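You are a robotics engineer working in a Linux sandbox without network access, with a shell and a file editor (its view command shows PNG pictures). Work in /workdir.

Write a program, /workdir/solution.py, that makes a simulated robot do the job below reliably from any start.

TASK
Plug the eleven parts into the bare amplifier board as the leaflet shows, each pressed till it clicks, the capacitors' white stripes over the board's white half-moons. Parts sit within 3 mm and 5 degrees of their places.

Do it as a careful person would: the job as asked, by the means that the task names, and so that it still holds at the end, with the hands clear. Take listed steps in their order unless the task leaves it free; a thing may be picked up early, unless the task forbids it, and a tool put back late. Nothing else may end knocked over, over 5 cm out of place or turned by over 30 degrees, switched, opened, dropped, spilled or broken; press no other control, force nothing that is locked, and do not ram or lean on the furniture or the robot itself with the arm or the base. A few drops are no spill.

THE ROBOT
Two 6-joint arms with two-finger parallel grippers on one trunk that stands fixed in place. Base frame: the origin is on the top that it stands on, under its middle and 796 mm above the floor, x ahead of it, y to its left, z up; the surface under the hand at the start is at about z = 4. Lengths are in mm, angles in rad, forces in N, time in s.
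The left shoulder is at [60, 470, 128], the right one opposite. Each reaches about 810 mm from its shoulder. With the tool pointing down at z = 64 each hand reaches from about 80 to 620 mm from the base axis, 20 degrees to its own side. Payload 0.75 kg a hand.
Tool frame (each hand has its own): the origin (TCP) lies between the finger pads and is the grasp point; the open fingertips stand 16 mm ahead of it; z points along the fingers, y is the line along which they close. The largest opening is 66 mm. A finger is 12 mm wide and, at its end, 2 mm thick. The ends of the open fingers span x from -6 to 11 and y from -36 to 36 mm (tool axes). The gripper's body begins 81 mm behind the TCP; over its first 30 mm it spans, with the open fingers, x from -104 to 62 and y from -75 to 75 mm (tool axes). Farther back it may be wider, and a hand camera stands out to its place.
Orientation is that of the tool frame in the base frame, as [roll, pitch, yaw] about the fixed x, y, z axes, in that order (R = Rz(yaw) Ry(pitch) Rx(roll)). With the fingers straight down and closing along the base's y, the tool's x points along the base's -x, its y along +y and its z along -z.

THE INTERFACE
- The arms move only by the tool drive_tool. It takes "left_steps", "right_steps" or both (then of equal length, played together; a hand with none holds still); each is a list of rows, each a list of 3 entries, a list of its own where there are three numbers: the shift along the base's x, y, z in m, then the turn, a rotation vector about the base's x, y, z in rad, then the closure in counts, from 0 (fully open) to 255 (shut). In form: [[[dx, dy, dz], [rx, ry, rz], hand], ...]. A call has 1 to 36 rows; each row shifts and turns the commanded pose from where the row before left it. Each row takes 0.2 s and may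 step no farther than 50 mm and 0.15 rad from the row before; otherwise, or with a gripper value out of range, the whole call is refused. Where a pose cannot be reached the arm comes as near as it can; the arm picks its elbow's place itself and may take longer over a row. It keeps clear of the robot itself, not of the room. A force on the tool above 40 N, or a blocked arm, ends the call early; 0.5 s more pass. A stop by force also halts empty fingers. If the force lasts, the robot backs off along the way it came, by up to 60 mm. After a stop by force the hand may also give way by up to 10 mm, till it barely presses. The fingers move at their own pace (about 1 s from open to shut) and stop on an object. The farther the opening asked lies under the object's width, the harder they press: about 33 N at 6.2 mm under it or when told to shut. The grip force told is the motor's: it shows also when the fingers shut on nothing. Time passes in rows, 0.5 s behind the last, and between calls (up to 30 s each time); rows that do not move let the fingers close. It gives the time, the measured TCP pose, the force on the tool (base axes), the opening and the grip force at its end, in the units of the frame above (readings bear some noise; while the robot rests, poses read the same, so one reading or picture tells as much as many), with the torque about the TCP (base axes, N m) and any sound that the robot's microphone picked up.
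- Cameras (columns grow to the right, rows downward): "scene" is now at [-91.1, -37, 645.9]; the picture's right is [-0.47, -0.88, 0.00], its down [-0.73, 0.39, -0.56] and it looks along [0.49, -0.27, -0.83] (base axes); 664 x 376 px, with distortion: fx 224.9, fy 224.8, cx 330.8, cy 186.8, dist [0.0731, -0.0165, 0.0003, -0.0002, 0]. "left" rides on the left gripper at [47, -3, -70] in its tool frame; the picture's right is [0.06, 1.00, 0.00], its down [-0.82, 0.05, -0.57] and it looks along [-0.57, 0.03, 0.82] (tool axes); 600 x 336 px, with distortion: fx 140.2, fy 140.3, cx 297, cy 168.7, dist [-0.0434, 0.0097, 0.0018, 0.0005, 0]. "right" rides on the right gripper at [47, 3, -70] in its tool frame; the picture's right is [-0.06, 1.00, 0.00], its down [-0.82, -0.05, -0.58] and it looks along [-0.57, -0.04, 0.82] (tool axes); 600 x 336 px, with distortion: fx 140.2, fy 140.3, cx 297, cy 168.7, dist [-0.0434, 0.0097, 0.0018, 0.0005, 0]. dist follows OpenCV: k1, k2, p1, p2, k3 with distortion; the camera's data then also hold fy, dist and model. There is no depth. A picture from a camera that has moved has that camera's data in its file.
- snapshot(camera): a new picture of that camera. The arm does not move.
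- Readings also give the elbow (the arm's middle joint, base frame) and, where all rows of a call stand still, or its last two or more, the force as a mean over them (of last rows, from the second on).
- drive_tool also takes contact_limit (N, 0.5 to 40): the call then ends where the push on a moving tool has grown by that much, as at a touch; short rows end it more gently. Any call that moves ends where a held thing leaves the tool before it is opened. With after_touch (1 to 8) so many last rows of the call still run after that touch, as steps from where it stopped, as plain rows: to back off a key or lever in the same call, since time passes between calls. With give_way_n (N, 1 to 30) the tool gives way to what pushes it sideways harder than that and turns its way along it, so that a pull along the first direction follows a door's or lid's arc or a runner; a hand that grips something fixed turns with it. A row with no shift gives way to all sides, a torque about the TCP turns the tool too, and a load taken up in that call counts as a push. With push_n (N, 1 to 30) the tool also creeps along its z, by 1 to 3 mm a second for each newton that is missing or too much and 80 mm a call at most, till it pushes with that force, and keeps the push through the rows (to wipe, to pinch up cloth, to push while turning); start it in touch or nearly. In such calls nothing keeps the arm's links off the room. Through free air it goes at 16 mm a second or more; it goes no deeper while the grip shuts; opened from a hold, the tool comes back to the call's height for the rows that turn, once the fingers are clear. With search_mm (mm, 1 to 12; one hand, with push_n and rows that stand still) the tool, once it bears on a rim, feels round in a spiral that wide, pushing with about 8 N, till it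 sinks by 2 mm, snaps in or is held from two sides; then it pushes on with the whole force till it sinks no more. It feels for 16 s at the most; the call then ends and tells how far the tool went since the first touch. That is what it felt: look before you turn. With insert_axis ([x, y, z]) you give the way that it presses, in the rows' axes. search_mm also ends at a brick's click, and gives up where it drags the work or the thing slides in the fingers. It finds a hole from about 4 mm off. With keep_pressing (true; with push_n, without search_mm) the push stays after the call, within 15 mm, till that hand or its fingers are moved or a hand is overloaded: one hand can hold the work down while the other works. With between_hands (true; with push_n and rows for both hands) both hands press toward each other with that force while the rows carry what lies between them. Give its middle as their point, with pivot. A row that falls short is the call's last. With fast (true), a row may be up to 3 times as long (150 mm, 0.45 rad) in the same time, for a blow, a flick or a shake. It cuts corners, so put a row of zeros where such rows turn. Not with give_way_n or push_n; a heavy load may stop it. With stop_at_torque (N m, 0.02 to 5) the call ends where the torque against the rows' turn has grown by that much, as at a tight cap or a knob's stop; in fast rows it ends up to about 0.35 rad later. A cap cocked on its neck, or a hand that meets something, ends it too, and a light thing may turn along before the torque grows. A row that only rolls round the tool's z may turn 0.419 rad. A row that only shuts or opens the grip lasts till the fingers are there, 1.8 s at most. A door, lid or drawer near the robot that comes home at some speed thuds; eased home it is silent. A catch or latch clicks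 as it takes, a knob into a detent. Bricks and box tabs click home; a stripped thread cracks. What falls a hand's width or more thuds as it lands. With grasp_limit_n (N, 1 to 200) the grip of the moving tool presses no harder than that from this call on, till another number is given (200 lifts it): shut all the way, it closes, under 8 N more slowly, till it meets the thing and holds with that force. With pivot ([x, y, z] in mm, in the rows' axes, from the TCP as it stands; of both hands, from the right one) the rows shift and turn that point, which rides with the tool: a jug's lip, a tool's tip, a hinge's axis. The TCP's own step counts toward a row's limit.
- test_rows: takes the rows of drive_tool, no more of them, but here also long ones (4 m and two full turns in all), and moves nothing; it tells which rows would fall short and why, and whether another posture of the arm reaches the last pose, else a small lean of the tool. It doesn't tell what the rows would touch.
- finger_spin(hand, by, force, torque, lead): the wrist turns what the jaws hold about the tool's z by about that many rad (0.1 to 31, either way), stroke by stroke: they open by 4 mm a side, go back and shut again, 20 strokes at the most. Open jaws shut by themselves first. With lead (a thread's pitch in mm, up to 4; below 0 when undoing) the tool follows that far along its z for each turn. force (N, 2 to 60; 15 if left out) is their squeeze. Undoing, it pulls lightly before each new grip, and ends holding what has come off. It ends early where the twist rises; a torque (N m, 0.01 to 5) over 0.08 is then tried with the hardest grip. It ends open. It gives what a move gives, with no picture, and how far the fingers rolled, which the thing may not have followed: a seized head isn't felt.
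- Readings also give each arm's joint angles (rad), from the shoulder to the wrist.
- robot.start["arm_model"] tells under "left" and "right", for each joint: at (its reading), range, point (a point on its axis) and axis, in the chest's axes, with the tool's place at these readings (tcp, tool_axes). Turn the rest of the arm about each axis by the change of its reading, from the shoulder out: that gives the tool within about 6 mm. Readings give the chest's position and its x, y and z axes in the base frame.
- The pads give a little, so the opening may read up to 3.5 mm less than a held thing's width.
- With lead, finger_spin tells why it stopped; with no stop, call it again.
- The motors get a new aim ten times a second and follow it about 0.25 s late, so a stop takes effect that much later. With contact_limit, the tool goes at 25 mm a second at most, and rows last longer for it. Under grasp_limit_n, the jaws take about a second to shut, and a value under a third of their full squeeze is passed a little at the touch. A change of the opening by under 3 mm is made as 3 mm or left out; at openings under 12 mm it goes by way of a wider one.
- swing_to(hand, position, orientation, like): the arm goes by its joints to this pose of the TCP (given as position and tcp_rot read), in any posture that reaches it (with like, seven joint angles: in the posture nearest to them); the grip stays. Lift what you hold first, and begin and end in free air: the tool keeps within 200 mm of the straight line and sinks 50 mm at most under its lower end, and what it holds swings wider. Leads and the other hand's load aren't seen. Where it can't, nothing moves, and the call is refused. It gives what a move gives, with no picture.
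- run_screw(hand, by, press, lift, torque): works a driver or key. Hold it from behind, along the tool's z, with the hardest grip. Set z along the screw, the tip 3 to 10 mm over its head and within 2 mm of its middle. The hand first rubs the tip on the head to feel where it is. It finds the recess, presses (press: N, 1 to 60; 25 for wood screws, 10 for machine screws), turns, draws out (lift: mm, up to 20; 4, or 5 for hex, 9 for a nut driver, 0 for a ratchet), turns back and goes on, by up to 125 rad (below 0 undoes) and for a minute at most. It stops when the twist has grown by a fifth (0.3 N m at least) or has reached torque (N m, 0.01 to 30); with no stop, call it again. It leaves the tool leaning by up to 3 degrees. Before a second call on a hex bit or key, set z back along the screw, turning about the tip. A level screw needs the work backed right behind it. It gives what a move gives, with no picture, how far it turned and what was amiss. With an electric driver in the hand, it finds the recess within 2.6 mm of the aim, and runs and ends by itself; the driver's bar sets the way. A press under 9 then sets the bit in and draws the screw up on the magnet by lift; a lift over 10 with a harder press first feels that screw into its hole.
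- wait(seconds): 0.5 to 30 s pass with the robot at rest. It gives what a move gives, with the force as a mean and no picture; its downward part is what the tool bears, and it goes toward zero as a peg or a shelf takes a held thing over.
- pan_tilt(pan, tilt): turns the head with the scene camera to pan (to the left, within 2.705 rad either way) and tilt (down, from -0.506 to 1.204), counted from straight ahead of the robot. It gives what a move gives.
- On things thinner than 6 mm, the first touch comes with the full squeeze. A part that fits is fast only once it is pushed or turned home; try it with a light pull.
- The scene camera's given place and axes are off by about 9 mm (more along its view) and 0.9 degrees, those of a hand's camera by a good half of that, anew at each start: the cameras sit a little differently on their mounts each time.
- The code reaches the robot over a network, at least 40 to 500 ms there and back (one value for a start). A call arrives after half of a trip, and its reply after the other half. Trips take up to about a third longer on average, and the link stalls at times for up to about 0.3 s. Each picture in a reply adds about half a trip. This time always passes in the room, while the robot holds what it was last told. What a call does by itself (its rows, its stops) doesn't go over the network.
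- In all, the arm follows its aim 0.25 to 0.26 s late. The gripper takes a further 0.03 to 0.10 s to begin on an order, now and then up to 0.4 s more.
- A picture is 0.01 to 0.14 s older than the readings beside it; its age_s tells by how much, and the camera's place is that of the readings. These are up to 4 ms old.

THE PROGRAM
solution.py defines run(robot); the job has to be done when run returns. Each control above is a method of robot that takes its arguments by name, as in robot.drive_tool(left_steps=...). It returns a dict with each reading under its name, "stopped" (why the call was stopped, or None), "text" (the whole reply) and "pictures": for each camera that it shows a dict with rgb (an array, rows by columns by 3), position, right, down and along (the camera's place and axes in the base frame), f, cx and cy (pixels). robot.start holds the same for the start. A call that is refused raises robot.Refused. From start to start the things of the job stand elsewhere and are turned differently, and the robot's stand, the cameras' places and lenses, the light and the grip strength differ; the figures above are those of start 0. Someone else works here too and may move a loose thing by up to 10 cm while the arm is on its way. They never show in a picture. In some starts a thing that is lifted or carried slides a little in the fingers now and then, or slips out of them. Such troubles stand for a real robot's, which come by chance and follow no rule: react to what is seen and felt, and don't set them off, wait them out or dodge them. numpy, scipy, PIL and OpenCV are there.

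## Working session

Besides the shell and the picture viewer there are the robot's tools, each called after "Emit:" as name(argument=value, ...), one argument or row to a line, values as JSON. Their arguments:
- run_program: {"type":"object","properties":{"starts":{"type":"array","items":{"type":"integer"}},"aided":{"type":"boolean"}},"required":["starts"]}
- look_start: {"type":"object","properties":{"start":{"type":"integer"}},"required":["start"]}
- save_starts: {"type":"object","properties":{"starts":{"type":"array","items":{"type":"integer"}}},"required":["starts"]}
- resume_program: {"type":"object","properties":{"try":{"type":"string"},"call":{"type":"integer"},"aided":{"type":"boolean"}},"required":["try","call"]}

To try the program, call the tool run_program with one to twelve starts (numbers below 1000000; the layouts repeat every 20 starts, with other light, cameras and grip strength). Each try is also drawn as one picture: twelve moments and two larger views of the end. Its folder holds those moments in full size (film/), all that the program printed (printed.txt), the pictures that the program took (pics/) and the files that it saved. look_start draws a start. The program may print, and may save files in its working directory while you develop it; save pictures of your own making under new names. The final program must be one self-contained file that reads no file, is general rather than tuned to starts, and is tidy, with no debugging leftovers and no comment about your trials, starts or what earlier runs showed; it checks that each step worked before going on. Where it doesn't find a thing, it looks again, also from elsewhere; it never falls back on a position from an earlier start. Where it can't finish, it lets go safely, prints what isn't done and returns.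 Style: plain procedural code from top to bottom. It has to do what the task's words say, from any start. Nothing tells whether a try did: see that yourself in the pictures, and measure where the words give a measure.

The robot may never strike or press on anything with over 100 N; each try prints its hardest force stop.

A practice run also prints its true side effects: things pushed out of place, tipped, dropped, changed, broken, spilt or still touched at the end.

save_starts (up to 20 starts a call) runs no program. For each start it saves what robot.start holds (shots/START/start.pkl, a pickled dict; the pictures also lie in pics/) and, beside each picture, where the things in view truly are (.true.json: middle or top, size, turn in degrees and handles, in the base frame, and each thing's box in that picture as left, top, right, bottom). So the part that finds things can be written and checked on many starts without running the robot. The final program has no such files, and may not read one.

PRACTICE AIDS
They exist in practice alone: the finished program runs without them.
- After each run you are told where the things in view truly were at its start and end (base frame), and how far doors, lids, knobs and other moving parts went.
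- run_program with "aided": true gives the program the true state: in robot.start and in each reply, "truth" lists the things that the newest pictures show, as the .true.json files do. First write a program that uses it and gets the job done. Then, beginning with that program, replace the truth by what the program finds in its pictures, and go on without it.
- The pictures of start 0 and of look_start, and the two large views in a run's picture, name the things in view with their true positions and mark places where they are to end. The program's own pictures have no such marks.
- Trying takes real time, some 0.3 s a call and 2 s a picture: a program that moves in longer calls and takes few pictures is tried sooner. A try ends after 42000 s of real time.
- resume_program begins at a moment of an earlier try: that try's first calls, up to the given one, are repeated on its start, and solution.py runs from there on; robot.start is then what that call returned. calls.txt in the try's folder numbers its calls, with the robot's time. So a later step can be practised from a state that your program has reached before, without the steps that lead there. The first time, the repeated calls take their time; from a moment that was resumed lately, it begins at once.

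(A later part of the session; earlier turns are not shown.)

Emit:
run_program(
  starts=[92,82,97,86,88,81,87,83],
  aided=true,
)

```text
start 92: the program ran to its end; ended at 476 s after 284 calls; force stops 0; side effects: none; picture: runs/013_start92/film.png
truly, at the start (base frame, mm): bare amplifier board in its holder middle [357.0, -105.0, 16.0], turned -90.0 degrees; yellow transformer middle [386.0, 138.0, 25.0], turned -91.0 degrees; tall black striped capacitor middle [387.0, -255.0, 29.0], turned 90.0 degrees; tall black striped capacitor middle [383.0, 38.0, 29.0], turned -91.0 degrees; upright cooling block middle [387.0, -355.0, 27.0], turned -90.0 degrees; copper choke coil middle [387.0, -305.0, 23.0], turned -90.0 degrees; red film capacitor middle [324.0, 90.0, 23.0], turned -91.0 degrees; short blue striped capacitor middle [384.0, 88.0, 24.0], turned 89.0 degrees; orange speaker relay middle [326.0, 140.0, 22.0], turned -91.0 degrees; orange speaker relay middle [327.0, -279.0, 22.0], turned -90.0 degrees; green terminal block middle [323.0, 40.0, 21.0], turned -91.0 degrees; green terminal block middle [327.0, -331.0, 21.0], turned -90.0 degrees; pink slotted parts stand middle [354.0, 89.0, 10.0], turned -91.0 degrees; amplifier leaflet middle [513.0, -37.0, 147.0], turned -90.0 degrees; cream power strip middle [409.0, 253.0, 17.0], turned -147.0 degrees; red test probe middle [269.0, -64.0, 6.0], turned 87.0 degrees
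truly, at the end (base frame, mm): bare amplifier board in its holder middle [357.0, -105.0, 16.0], turned -90.0 degrees; yellow transformer middle [386.0, 138.0, 25.0], turned -91.0 degrees; tall black striped capacitor middle [367.0, -97.0, 34.0], turned -83.0 degrees; tall black striped capacitor middle [383.0, 38.0, 29.0], turned -91.0 degrees; upright cooling block middle [373.0, -358.0, 27.0], turned -91.0 degrees; copper choke coil middle [372.0, -307.0, 23.0], turned -91.0 degrees; red film capacitor middle [324.0, 90.0, 23.0], turned -91.0 degrees; short blue striped capacitor middle [357.0, -152.0, 33.0], turned -90.0 degrees; orange speaker relay middle [326.0, 140.0, 22.0], turned -91.0 degrees; orange speaker relay middle [314.0, -281.0, 22.0], turned -91.0 degrees; green terminal block middle [323.0, 40.0, 21.0], turned -91.0 degrees; green terminal block middle [314.0, -333.0, 21.0], turned -91.0 degrees; white slotted parts stand middle [343.0, -308.0, 10.0], turned -91.0 degrees; solder spool middle [471.0, -295.0, 26.0], turned -65.0 degrees; blue test lead middle [265.0, -363.0, 3.0]; multimeter range dial middle [363.0, -453.0, 42.0], turned to 0.0 degrees (shut -120.0, open 80.0)
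truly, parts that move: multimeter range dial turns from -120 (shut) to 80 (open) degrees: 0 at the start, 0 to 0 on the way, 0 at the end
fast 1 475

start 82: the program ran to its end; ended at 255 s after 123 calls; force stops 0; side effects: amp big1 is still touched; picture: runs/013_start82/film.png
truly, at the start (base frame, mm): bare amplifier board in its holder middle [357.0, -105.0, 16.0], turned -90.0 degrees; yellow transformer middle [387.0, 145.0, 25.0], turned -90.0 degrees; tall black striped capacitor middle [387.0, -255.0, 29.0], turned 90.0 degrees; tall black striped capacitor middle [282.0, 85.0, 12.0], turned -125.0 degrees; upright cooling block middle [387.0, -355.0, 27.0], turned -90.0 degrees; copper choke coil middle [387.0, -305.0, 23.0], turned -90.0 degrees; red film capacitor middle [327.0, 95.0, 23.0], turned -90.0 degrees; short blue striped capacitor middle [387.0, 95.0, 24.0], turned 90.0 degrees; orange speaker relay middle [327.0, 145.0, 22.0], turned -90.0 degrees; orange speaker relay middle [327.0, -279.0, 22.0], turned -90.0 degrees; green terminal block middle [327.0, 45.0, 21.0], turned -90.0 degrees; green terminal block middle [327.0, -331.0, 21.0], turned -90.0 degrees; amplifier leaflet middle [513.0, -37.0, 147.0], turned -90.0 degrees; pink slotted parts stand middle [357.0, 95.0, 10.0], turned -90.0 degrees; red test probe middle [269.0, -64.0, 6.0], turned 87.0 degrees; black test probe middle [233.0, -49.0, 6.0], turned 91.0 degrees
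truly, at the end (base frame, mm): bare amplifier board in its holder middle [357.0, -105.0, 16.0], turned -90.0 degrees; yellow transformer middle [387.0, 145.0, 25.0], turned -90.0 degrees; tall black striped capacitor middle [392.0, -95.0, 44.0], turned -79.0 degrees; tall black striped capacitor middle [282.0, 85.0, 12.0], turned -125.0 degrees; upright cooling block middle [387.0, -355.0, 27.0], turned -90.0 degrees; copper choke coil middle [387.0, -305.0, 23.0], turned -90.0 degrees; red film capacitor middle [327.0, 95.0, 23.0], turned -90.0 degrees; short blue striped capacitor middle [387.0, 95.0, 24.0], turned 90.0 degrees; orange speaker relay middle [327.0, 145.0, 22.0], turned -90.0 degrees; orange speaker relay middle [327.0, -279.0, 22.0], turned -90.0 degrees; green terminal block middle [327.0, 45.0, 21.0], turned -90.0 degrees; green terminal block middle [327.0, -331.0, 21.0], turned -90.0 degrees; amplifier leaflet middle [513.0, -37.0, 147.0], turned -90.0 degrees; red test probe middle [269.0, -64.0, 6.0], turned 87.0 degrees; black test probe middle [233.0, -49.0, 6.0], turned 91.0 degrees; pink slotted parts stand middle [357.0, 95.0, 10.0], turned -90.0 degrees
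truly, parts that move: multimeter range dial turns from -120 (shut) to 80 (open) degrees: 0 at the start, 0 to 0 on the way, 0 at the end
ding else settle(hand, tool_at(hand, place), 3, 4)
           ~~~~~~~^^^^^^^^^^^^^
  File "solution.py", line 1939, in feel_in
    rims += [clearance(hand, place)] * (sunk < 0.55)
            ~~~~~~~~~~~~~~~~~~~~~~~~~^~~~~~~~~~~~~~~
TypeError: can't multiply sequence by non-int of type 'numpy.bool'

fast 0 255

start 97: the program ran to its end; ended at 528 s after 263 calls; force stops 0; side effects: none; picture: runs/013_start97/film.png
truly, at the start (base frame, mm): bare amplifier board in its holder middle [357.0, -155.0, 16.0], turned -90.0 degrees; yellow transformer middle [387.0, 95.0, 25.0], turned -90.0 degrees; tall black striped capacitor middle [387.0, -305.0, 29.0], turned 90.0 degrees; tall black striped capacitor middle [228.0, 37.0, 9.0], turned -173.0 degrees; upright cooling block middle [387.0, -405.0, 27.0], turned -90.0 degrees; copper choke coil middle [387.0, -355.0, 23.0], turned -90.0 degrees; red film capacitor middle [327.0, 45.0, 23.0], turned -90.0 degrees; short blue striped capacitor middle [387.0, 45.0, 24.0], turned 90.0 degrees; orange speaker relay middle [327.0, 95.0, 22.0], turned -90.0 degrees; orange speaker relay middle [327.0, -329.0, 22.0], turned -90.0 degrees; green terminal block middle [282.0, -46.0, 9.0], turned 123.0 degrees; green terminal block middle [327.0, -381.0, 21.0], turned -90.0 degrees; pink slotted parts stand middle [357.0, 45.0, 10.0], turned -90.0 degrees; black test probe middle [233.0, -99.0, 6.0], turned 91.0 degrees; red test probe middle [269.0, -114.0, 6.0], turned 87.0 degrees; amplifier leaflet middle [513.0, -87.0, 147.0], turned -90.0 degrees
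truly, at the end (base frame, mm): bare amplifier board in its holder middle [357.0, -159.0, 16.0], turned -92.0 degrees; yellow transformer middle [387.0, 95.0, 25.0], turned -90.0 degrees; tall black striped capacitor middle [389.0, -147.0, 34.0], turned -111.0 degrees; tall black striped capacitor middle [228.0, 37.0, 9.0], turned -173.0 degrees; upright cooling block middle [375.0, -406.0, 27.0], turned -90.0 degrees; copper choke coil middle [373.0, -356.0, 23.0], turned -89.0 degrees; red film capacitor middle [327.0, 45.0, 23.0], turned -90.0 degrees; short blue striped capacitor middle [193.0, -272.0, 7.0], turned 73.0 degrees; orange speaker relay middle [327.0, 95.0, 22.0], turned -90.0 degrees; orange speaker relay middle [315.0, -331.0, 22.0], turned -90.0 degrees; green terminal block middle [282.0, -46.0, 9.0], turned 123.0 degrees; green terminal block middle [315.0, -382.0, 21.0], turned -90.0 degrees; white slotted parts stand middle [344.0, -356.0, 10.0], turned -90.0 degrees; solder spool middle [471.0, -345.0, 26.0], turned -65.0 degrees; blue test lead middle [265.0, -413.0, 3.0]; multimeter range dial middle [363.0, -503.0, 42.0], turned to 0.0 degrees (shut -120.0, open 80.0)
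truly, parts that move: multimeter range dial turns from -120 (shut) to 80 (open) degrees: 0 at the start, 0 to 0 on the way, 0 at the end
fast 0 526

start 86: the program ran to its end; ended at 265 s after 129 calls; force stops 0; side effects: amp small6 is still touched; picture: runs/013_start86/film.png
truly, at the start (base frame, mm): bare amplifier board in its holder middle [357.0, -105.0, 16.0], turned -90.0 degrees; yellow transformer middle [387.0, 145.0, 25.0], turned -90.0 degrees; tall black striped capacitor middle [387.0, -255.0, 29.0], turned 90.0 degrees; tall black striped capacitor middle [387.0, 45.0, 29.0], turned -90.0 degrees; upright cooling block middle [387.0, -355.0, 27.0], turned -90.0 degrees; copper choke coil middle [387.0, -305.0, 23.0], turned -90.0 degrees; red film capacitor middle [279.0, 67.0, 8.0], turned 179.0 degrees; short blue striped capacitor middle [387.0, 95.0, 24.0], turned 90.0 degrees; orange speaker relay middle [327.0, 145.0, 22.0], turned -90.0 degrees; orange speaker relay middle [327.0, -279.0, 22.0], turned -90.0 degrees; green terminal block middle [327.0, 45.0, 21.0], turned -90.0 degrees; green terminal block middle [327.0, -331.0, 21.0], turned -90.0 degrees; pink slotted parts stand middle [357.0, 95.0, 10.0], turned -90.0 degrees; amplifier leaflet middle [513.0, -37.0, 147.0], turned -90.0 degrees; red test probe middle [269.0, -64.0, 6.0], turned 87.0 degrees; black test probe middle [233.0, -49.0, 6.0], turned 91.0 degrees
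truly, at the end (base frame, mm): bare amplifier board in its holder middle [355.0, -108.0, 16.0], turned -91.0 degrees; yellow transformer middle [387.0, 145.0, 25.0], turned -90.0 degrees; tall black striped capacitor middle [392.0, -99.0, 38.0], turned -91.0 degrees; tall black striped capacitor middle [387.0, 45.0, 29.0], turned -90.0 degrees; upright cooling block middle [387.0, -355.0, 27.0], turned -90.0 degrees; copper choke coil middle [387.0, -305.0, 23.0], turned -90.0 degrees; red film capacitor middle [279.0, 67.0, 8.0], turned 179.0 degrees; short blue striped capacitor middle [328.0, -368.0, 29.0], turned -95.0 degrees; orange speaker relay middle [327.0, 145.0, 22.0], turned -90.0 degrees; orange speaker relay middle [327.0, -279.0, 22.0], turned -90.0 degrees; green terminal block middle [327.0, 45.0, 21.0], turned -90.0 degrees; green terminal block middle [327.0, -331.0, 21.0], turned -90.0 degrees; white slotted parts stand middle [357.0, -305.0, 10.0], turned -90.0 degrees; blue test lead middle [265.0, -363.0, 3.0]; multimeter range dial middle [363.0, -453.0, 42.0], turned to 0.0 degrees (shut -120.0, open 80.0); black test lead middle [238.0, -358.0, 3.0]
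truly, parts that move: multimeter range dial turns from -120 (shut) to 80 (open) degrees: 0 at the start, 0 to 0 on the way, 0 at the end
ding else settle(hand, tool_at(hand, place), 3, 4)
           ~~~~~~~^^^^^^^^^^^^^
  File "solution.py", line 1939, in feel_in
    rims += [clearance(hand, place)] * (sunk < 0.55)
            ~~~~~~~~~~~~~~~~~~~~~~~~~^~~~~~~~~~~~~~~
TypeError: can't multiply sequence by non-int of type 'numpy.bool'

fast 1 265

start 88: the program ran to its end; ended at 266 s after 115 calls; force stops 0; side effects: amp big1 is still touched; picture: runs/013_start88/film.png
truly, at the start (base frame, mm): bare amplifier board in its holder middle [357.0, -205.0, 16.0], turned -90.0 degrees; yellow transformer middle [387.0, 45.0, 25.0], turned -90.0 degrees; tall black striped capacitor middle [386.0, -352.0, 29.0], turned 90.0 degrees; tall black striped capacitor middle [387.0, -55.0, 29.0], turned -90.0 degrees; upright cooling block middle [387.0, -452.0, 27.0], turned -90.0 degrees; copper choke coil middle [387.0, -402.0, 23.0], turned -90.0 degrees; red film capacitor middle [283.0, 55.0, 9.0], turned -92.0 degrees; short blue striped capacitor middle [239.0, 18.0, 7.0], turned 147.0 degrees; orange speaker relay middle [328.0, -19.0, 22.0], turned 90.0 degrees; orange speaker relay middle [326.0, -377.0, 22.0], turned -90.0 degrees; green terminal block middle [296.0, -89.0, 10.0], turned -18.0 degrees; green terminal block middle [327.0, -429.0, 21.0], turned -90.0 degrees; pink slotted parts stand middle [357.0, -5.0, 10.0], turned -90.0 degrees; black test probe middle [233.0, -149.0, 6.0], turned 91.0 degrees; red test probe middle [269.0, -164.0, 6.0], turned 87.0 degrees; amplifier leaflet middle [513.0, -137.0, 147.0],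 turned -90.0 degrees
truly, at the end (base frame, mm): bare amplifier board in its holder middle [356.0, -206.0, 16.0], turned -90.0 degrees; yellow transformer middle [387.0, 45.0, 25.0], turned -90.0 degrees; tall black striped capacitor middle [392.0, -196.0, 44.0], turned -95.0 degrees; tall black striped capacitor middle [387.0, -55.0, 29.0], turned -90.0 degrees; upright cooling block middle [387.0, -452.0, 27.0], turned -89.0 degrees; copper choke coil middle [386.0, -402.0, 23.0], turned -89.0 degrees; red film capacitor middle [283.0, 55.0, 9.0], turned -92.0 degrees; short blue striped capacitor middle [239.0, 18.0, 7.0], turned 147.0 degrees; orange speaker relay middle [328.0, -19.0, 22.0], turned 90.0 degrees; orange speaker relay middle [326.0, -377.0, 22.0], turned -89.0 degrees; green terminal block middle [296.0, -89.0, 10.0], turned -18.0 degrees; green terminal block middle [327.0, -429.0, 21.0], turned -89.0 degrees; amplifier leaflet middle [513.0, -137.0, 147.0], turned -90.0 degrees; red test probe middle [269.0, -164.0, 6.0], turned 87.0 degrees; black test probe middle [233.0, -149.0, 6.0], turned 91.0 degrees; pink slotted parts stand middle [357.0, -5.0, 10.0], turned -90.0 degrees
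truly, parts that move: multimeter range dial turns from -120 (shut) to 80 (open) degrees: 0 at the start, 0 to 0 on the way, 0 at the end
ding else settle(hand, tool_at(hand, place), 3, 4)
           ~~~~~~~^^^^^^^^^^^^^
  File "solution.py", line 1939, in feel_in
    rims += [clearance(hand, place)] * (sunk < 0.55)
            ~~~~~~~~~~~~~~~~~~~~~~~~~^~~~~~~~~~~~~~~
TypeError: can't multiply sequence by non-int of type 'numpy.bool'

fast 0 266

start 81: the program ran to its end; ended at 228 s after 117 calls; force stops 0; side effects: amp big1 is still touched; picture: runs/013_start81/film.png
truly, at the start (base frame, mm): bare amplifier board in its holder middle [357.0, -105.0, 16.0], turned -90.0 degrees; yellow transformer middle [387.0, 145.0, 25.0], turned -90.0 degrees; tall black striped capacitor middle [386.0, -257.0, 29.0], turned 87.0 degrees; tall black striped capacitor middle [387.0, 45.0, 29.0], turned -90.0 degrees; upright cooling block middle [382.0, -357.0, 27.0], turned -93.0 degrees; copper choke coil middle [384.0, -307.0, 23.0], turned -93.0 degrees; red film capacitor middle [327.0, 95.0, 23.0], turned -90.0 degrees; short blue striped capacitor middle [295.0, 11.0, 11.0], turned 90.0 degrees; orange speaker relay middle [327.0, 145.0, 22.0], turned -90.0 degrees; orange speaker relay middle [325.0, -278.0, 22.0], turned -93.0 degrees; green terminal block middle [327.0, 45.0, 21.0], turned -90.0 degrees; green terminal block middle [323.0, -330.0, 21.0], turned -93.0 degrees; solder spool middle [471.0, -295.0, 26.0], turned -65.0 degrees; desoldering pump plunger middle [489.0, -411.0, 21.0], slid to -0.0 (shut 0.0, open 85.0); amplifier leaflet middle [513.0, -37.0, 147.0], turned -90.0 degrees; black and yellow screwdriver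 middle [558.0, -343.0, 15.0], turned -3.0 degrees
truly, at the end (base frame, mm): bare amplifier board in its holder middle [352.0, -112.0, 16.0], turned -94.0 degrees; yellow transformer middle [387.0, 145.0, 25.0], turned -90.0 degrees; tall black striped capacitor middle [389.0, -105.0, 44.0], turned -94.0 degrees; tall black striped capacitor middle [387.0, 45.0, 29.0], turned -90.0 degrees; upright cooling block middle [382.0, -357.0, 27.0], turned -93.0 degrees; copper choke coil middle [384.0, -307.0, 23.0], turned -93.0 degrees; red film capacitor middle [327.0, 95.0, 23.0], turned -90.0 degrees; short blue striped capacitor middle [295.0, 11.0, 11.0], turned 90.0 degrees; orange speaker relay middle [327.0, 145.0, 22.0], turned -90.0 degrees; orange speaker relay middle [325.0, -278.0, 22.0], turned -93.0 degrees; green terminal block middle [327.0, 45.0, 21.0], turned -90.0 degrees; green terminal block middle [323.0, -330.0, 21.0], turned -93.0 degrees; red test probe middle [269.0, -64.0, 6.0], turned 87.0 degrees; amplifier leaflet middle [513.0, -37.0, 147.0], turned -90.0 degrees; black test probe middle [233.0, -49.0, 6.0], turned 91.0 degrees; pink slotted parts stand middle [357.0, 95.0, 10.0], turned -90.0 degrees
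truly, parts that move: desoldering pump plunger slides from 0 (shut) to 85 (open) mm: -0 at the start, -0 to -0 on the way, -0 at the end; multimeter range dial turns from -120 (shut) to 80 (open) degrees: 0 at the start, 0 to 0 on the way, 0 at the end
ding else settle(hand, tool_at(hand, place), 3, 4)
           ~~~~~~~^^^^^^^^^^^^^
  File "solution.py", line 1939, in feel_in
    rims += [clearance(hand, place)] * (sunk < 0.55)
            ~~~~~~~~~~~~~~~~~~~~~~~~~^~~~~~~~~~~~~~~
TypeError: can't multiply sequence by non-int of type 'numpy.bool'

fast 0 227

start 87: the program ran to its end; ended at 477 s after 250 calls; force stops 0; side effects: none; picture: runs/013_start87/film.png
truly, at the start (base frame, mm): bare amplifier board in its holder middle [357.0, -155.0, 16.0], turned -90.0 degrees; yellow transformer middle [387.0, 95.0, 25.0], turned -90.0 degrees; tall black striped capacitor middle [380.0, -298.0, 29.0], turned 96.0 degrees; tall black striped capacitor middle [387.0, -5.0, 29.0], turned -90.0 degrees; upright cooling block middle [390.0, -397.0, 27.0], turned -84.0 degrees; copper choke coil middle [385.0, -347.0, 23.0], turned -84.0 degrees; red film capacitor middle [427.0, -13.0, 12.0], turned -90.0 degrees; short blue striped capacitor middle [243.0, 29.0, 7.0], turned 108.0 degrees; orange speaker relay middle [327.0, 64.0, 22.0], turned -83.0 degrees; orange speaker relay middle [323.0, -327.0, 22.0], turned -84.0 degrees; green terminal block middle [327.0, -5.0, 21.0], turned -90.0 degrees; green terminal block middle [328.0, -379.0, 21.0], turned -84.0 degrees; pink slotted parts stand middle [357.0, 45.0, 10.0], turned -90.0 degrees; amplifier leaflet middle [513.0, -87.0, 147.0], turned -90.0 degrees; black test probe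 middle [233.0, -99.0, 6.0], turned 91.0 degrees; red test probe middle [269.0, -114.0, 6.0], turned 87.0 degrees
truly, at the end (base frame, mm): bare amplifier board in its holder middle [357.0, -156.0, 16.0], turned -90.0 degrees; yellow transformer middle [387.0, 94.0, 25.0], turned -91.0 degrees; tall black striped capacitor middle [393.0, -146.0, 38.0], turned -90.0 degrees; tall black striped capacitor middle [392.0, -184.0, 38.0], turned -90.0 degrees; upright cooling block middle [384.0, -399.0, 27.0], turned -84.0 degrees; copper choke coil middle [377.0, -349.0, 23.0], turned -84.0 degrees; red film capacitor middle [426.0, -13.0, 10.0], turned -91.0 degrees; short blue striped capacitor middle [243.0, 29.0, 7.0], turned 108.0 degrees; orange speaker relay middle [326.0, 64.0, 22.0], turned -83.0 degrees; orange speaker relay middle [316.0, -330.0, 22.0], turned -84.0 degrees; green terminal block middle [326.0, -5.0, 21.0], turned -90.0 degrees; green terminal block middle [322.0, -381.0, 21.0], turned -84.0 degrees; white slotted parts stand middle [349.0, -353.0, 10.0], turned -84.0 degrees; solder spool middle [471.0, -345.0, 26.0], turned -65.0 degrees; blue test lead middle [265.0, -413.0, 3.0]; black and yellow screwdriver middle [558.0, -393.0, 15.0], turned -3.0 degrees
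truly, parts that move: multimeter range dial turns from -120 (shut) to 80 (open) degrees: 0 at the start, 0 to 0 on the way, 0 at the end
fast 2 476

start 83: the program ran to its end; ended at 240 s after 121 calls; force stops 0; side effects: amp big1 is still touched; picture: runs/013_start83/film.png
truly, at the start (base frame, mm): bare amplifier board in its holder middle [357.0, -205.0, 16.0], turned -90.0 degrees; yellow transformer middle [387.0, 45.0, 25.0], turned -90.0 degrees; tall black striped capacitor middle [380.0, -350.0, 29.0], turned 89.0 degrees; tall black striped capacitor middle [387.0, -55.0, 29.0], turned -90.0 degrees; upright cooling block middle [379.0, -450.0, 27.0], turned -91.0 degrees; copper choke coil middle [379.0, -400.0, 23.0], turned -91.0 degrees; red film capacitor middle [269.0, 32.0, 13.0], turned -99.0 degrees; short blue striped capacitor middle [239.0, -8.0, 7.0], turned 82.0 degrees; orange speaker relay middle [327.0, 45.0, 22.0], turned -90.0 degrees; orange speaker relay middle [320.0, -373.0, 22.0], turned -91.0 degrees; green terminal block middle [327.0, -55.0, 21.0], turned -90.0 degrees; green terminal block middle [319.0, -425.0, 21.0], turned -91.0 degrees; teal soldering iron middle [419.0, 400.0, 19.0], turned 0.0 degrees; soldering iron rest top [425.0, 400.0, 3.0], turned -90.0 degrees; blue rag middle [329.0, 280.0, 15.0], its own corners [[360.0, 342.0, 1.0], [445.0, 224.0, 21.0], [342.0, 255.0, 38.0], [226.0, 386.0, 4.0]], 27% lying open; soldering iron cord middle [273.0, 303.0, 9.0]
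truly, at the end (base frame, mm): bare amplifier board in its holder middle [357.0, -205.0, 16.0], turned -90.0 degrees; yellow transformer middle [387.0, 45.0, 25.0], turned -90.0 degrees; tall black striped capacitor middle [393.0, -195.0, 44.0], turned -88.0 degrees; tall black striped capacitor middle [387.0, -55.0, 29.0], turned -90.0 degrees; upright cooling block middle [379.0, -450.0, 27.0], turned -91.0 degrees; copper choke coil middle [379.0, -400.0, 23.0], turned -91.0 degrees; red film capacitor middle [269.0, 32.0, 13.0], turned -99.0 degrees; short blue striped capacitor middle [239.0, -8.0, 7.0], turned 82.0 degrees; orange speaker relay middle [327.0, 45.0, 22.0], turned -90.0 degrees; orange speaker relay middle [320.0, -373.0, 22.0], turned -91.0 degrees; green terminal block middle [327.0, -55.0, 21.0], turned -90.0 degrees; green terminal block middle [319.0, -425.0, 21.0], turned -91.0 degrees; red test probe middle [269.0, -164.0, 6.0], turned 87.0 degrees; amplifier leaflet middle [513.0, -137.0, 147.0], turned -90.0 degrees; black test probe middle [233.0, -149.0, 6.0], turned 91.0 degrees; pink slotted parts stand middle [357.0, -5.0, 10.0], turned -90.0 degrees
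truly, parts that move: multimeter range dial turns from -120 (shut) to 80 (open) degrees: 0 at the start, 0 to 0 on the way, 0 at the end
ding else settle(hand, tool_at(hand, place), 3, 4)
           ~~~~~~~^^^^^^^^^^^^^
  File "solution.py", line 1939, in feel_in
    rims += [clearance(hand, place)] * (sunk < 0.55)
            ~~~~~~~~~~~~~~~~~~~~~~~~~^~~~~~~~~~~~~~~
TypeError: can't multiply sequence by non-int of type 'numpy.bool'

fast 0 240
```

```bash
cd /workdir && ls && wc -l src/*.py
```

```text
brd.py
build.sh
c_009_start12.pkl
c_009_start22.pkl
c_011_start41.pkl
c_011_start42.pkl
c_011_start44.pkl
c_011_start46.pkl
c_011_start47.pkl
c_011_start52.pkl
crop.py
devlog.py
ds.py
dv.py
e1.py
e2.py
e3.py
e4.py
ed.py
exp1.py
exp2.py
exp3.py
exp4.py
exp5.py
exp_head.py
g1.py
g2.py
g3.py
g4.py
g5.py
g6.py
g7.pkl
g7.py
grips.pkl
holds.pkl
j1.py
j2.py
j3.py
j4.py
k1.png
k1.py
k2.py
k3.png
k3.py
kin.py
mover.py
o1.txt
o2.txt
obs.pkl
pics
pk.sh
plain.py
ps.sh
runs
shots
solution.py
src
src_011
src_012
src_old
st.py
start0
t1.py
t10.py
t11.py
t12.py
t13.py
t14.py
t15.py
t16.py
t17.py
t18.py
t19.py
t2.py
t20.py
t21.py
t22.py
t23.py
t24.py
t25.py
t26.py
t3.py
t4.py
t5.py
t6.py
t7.py
t8.py
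t9.py
ts.pkl
tv.sh
tw.sh
v
w22.pkl
w24.pkl
w28.pkl
w31.pkl
w40.pkl
w43.pkl
   203 src/10_base.py
   228 src/20_move.py
   357 src/30_see.py
   211 src/40_shapes.py
   520 src/50_find.py
   164 src/60_plan.py
   327 src/65_handle.py
   131 src/70_main.py
  2141 total
```

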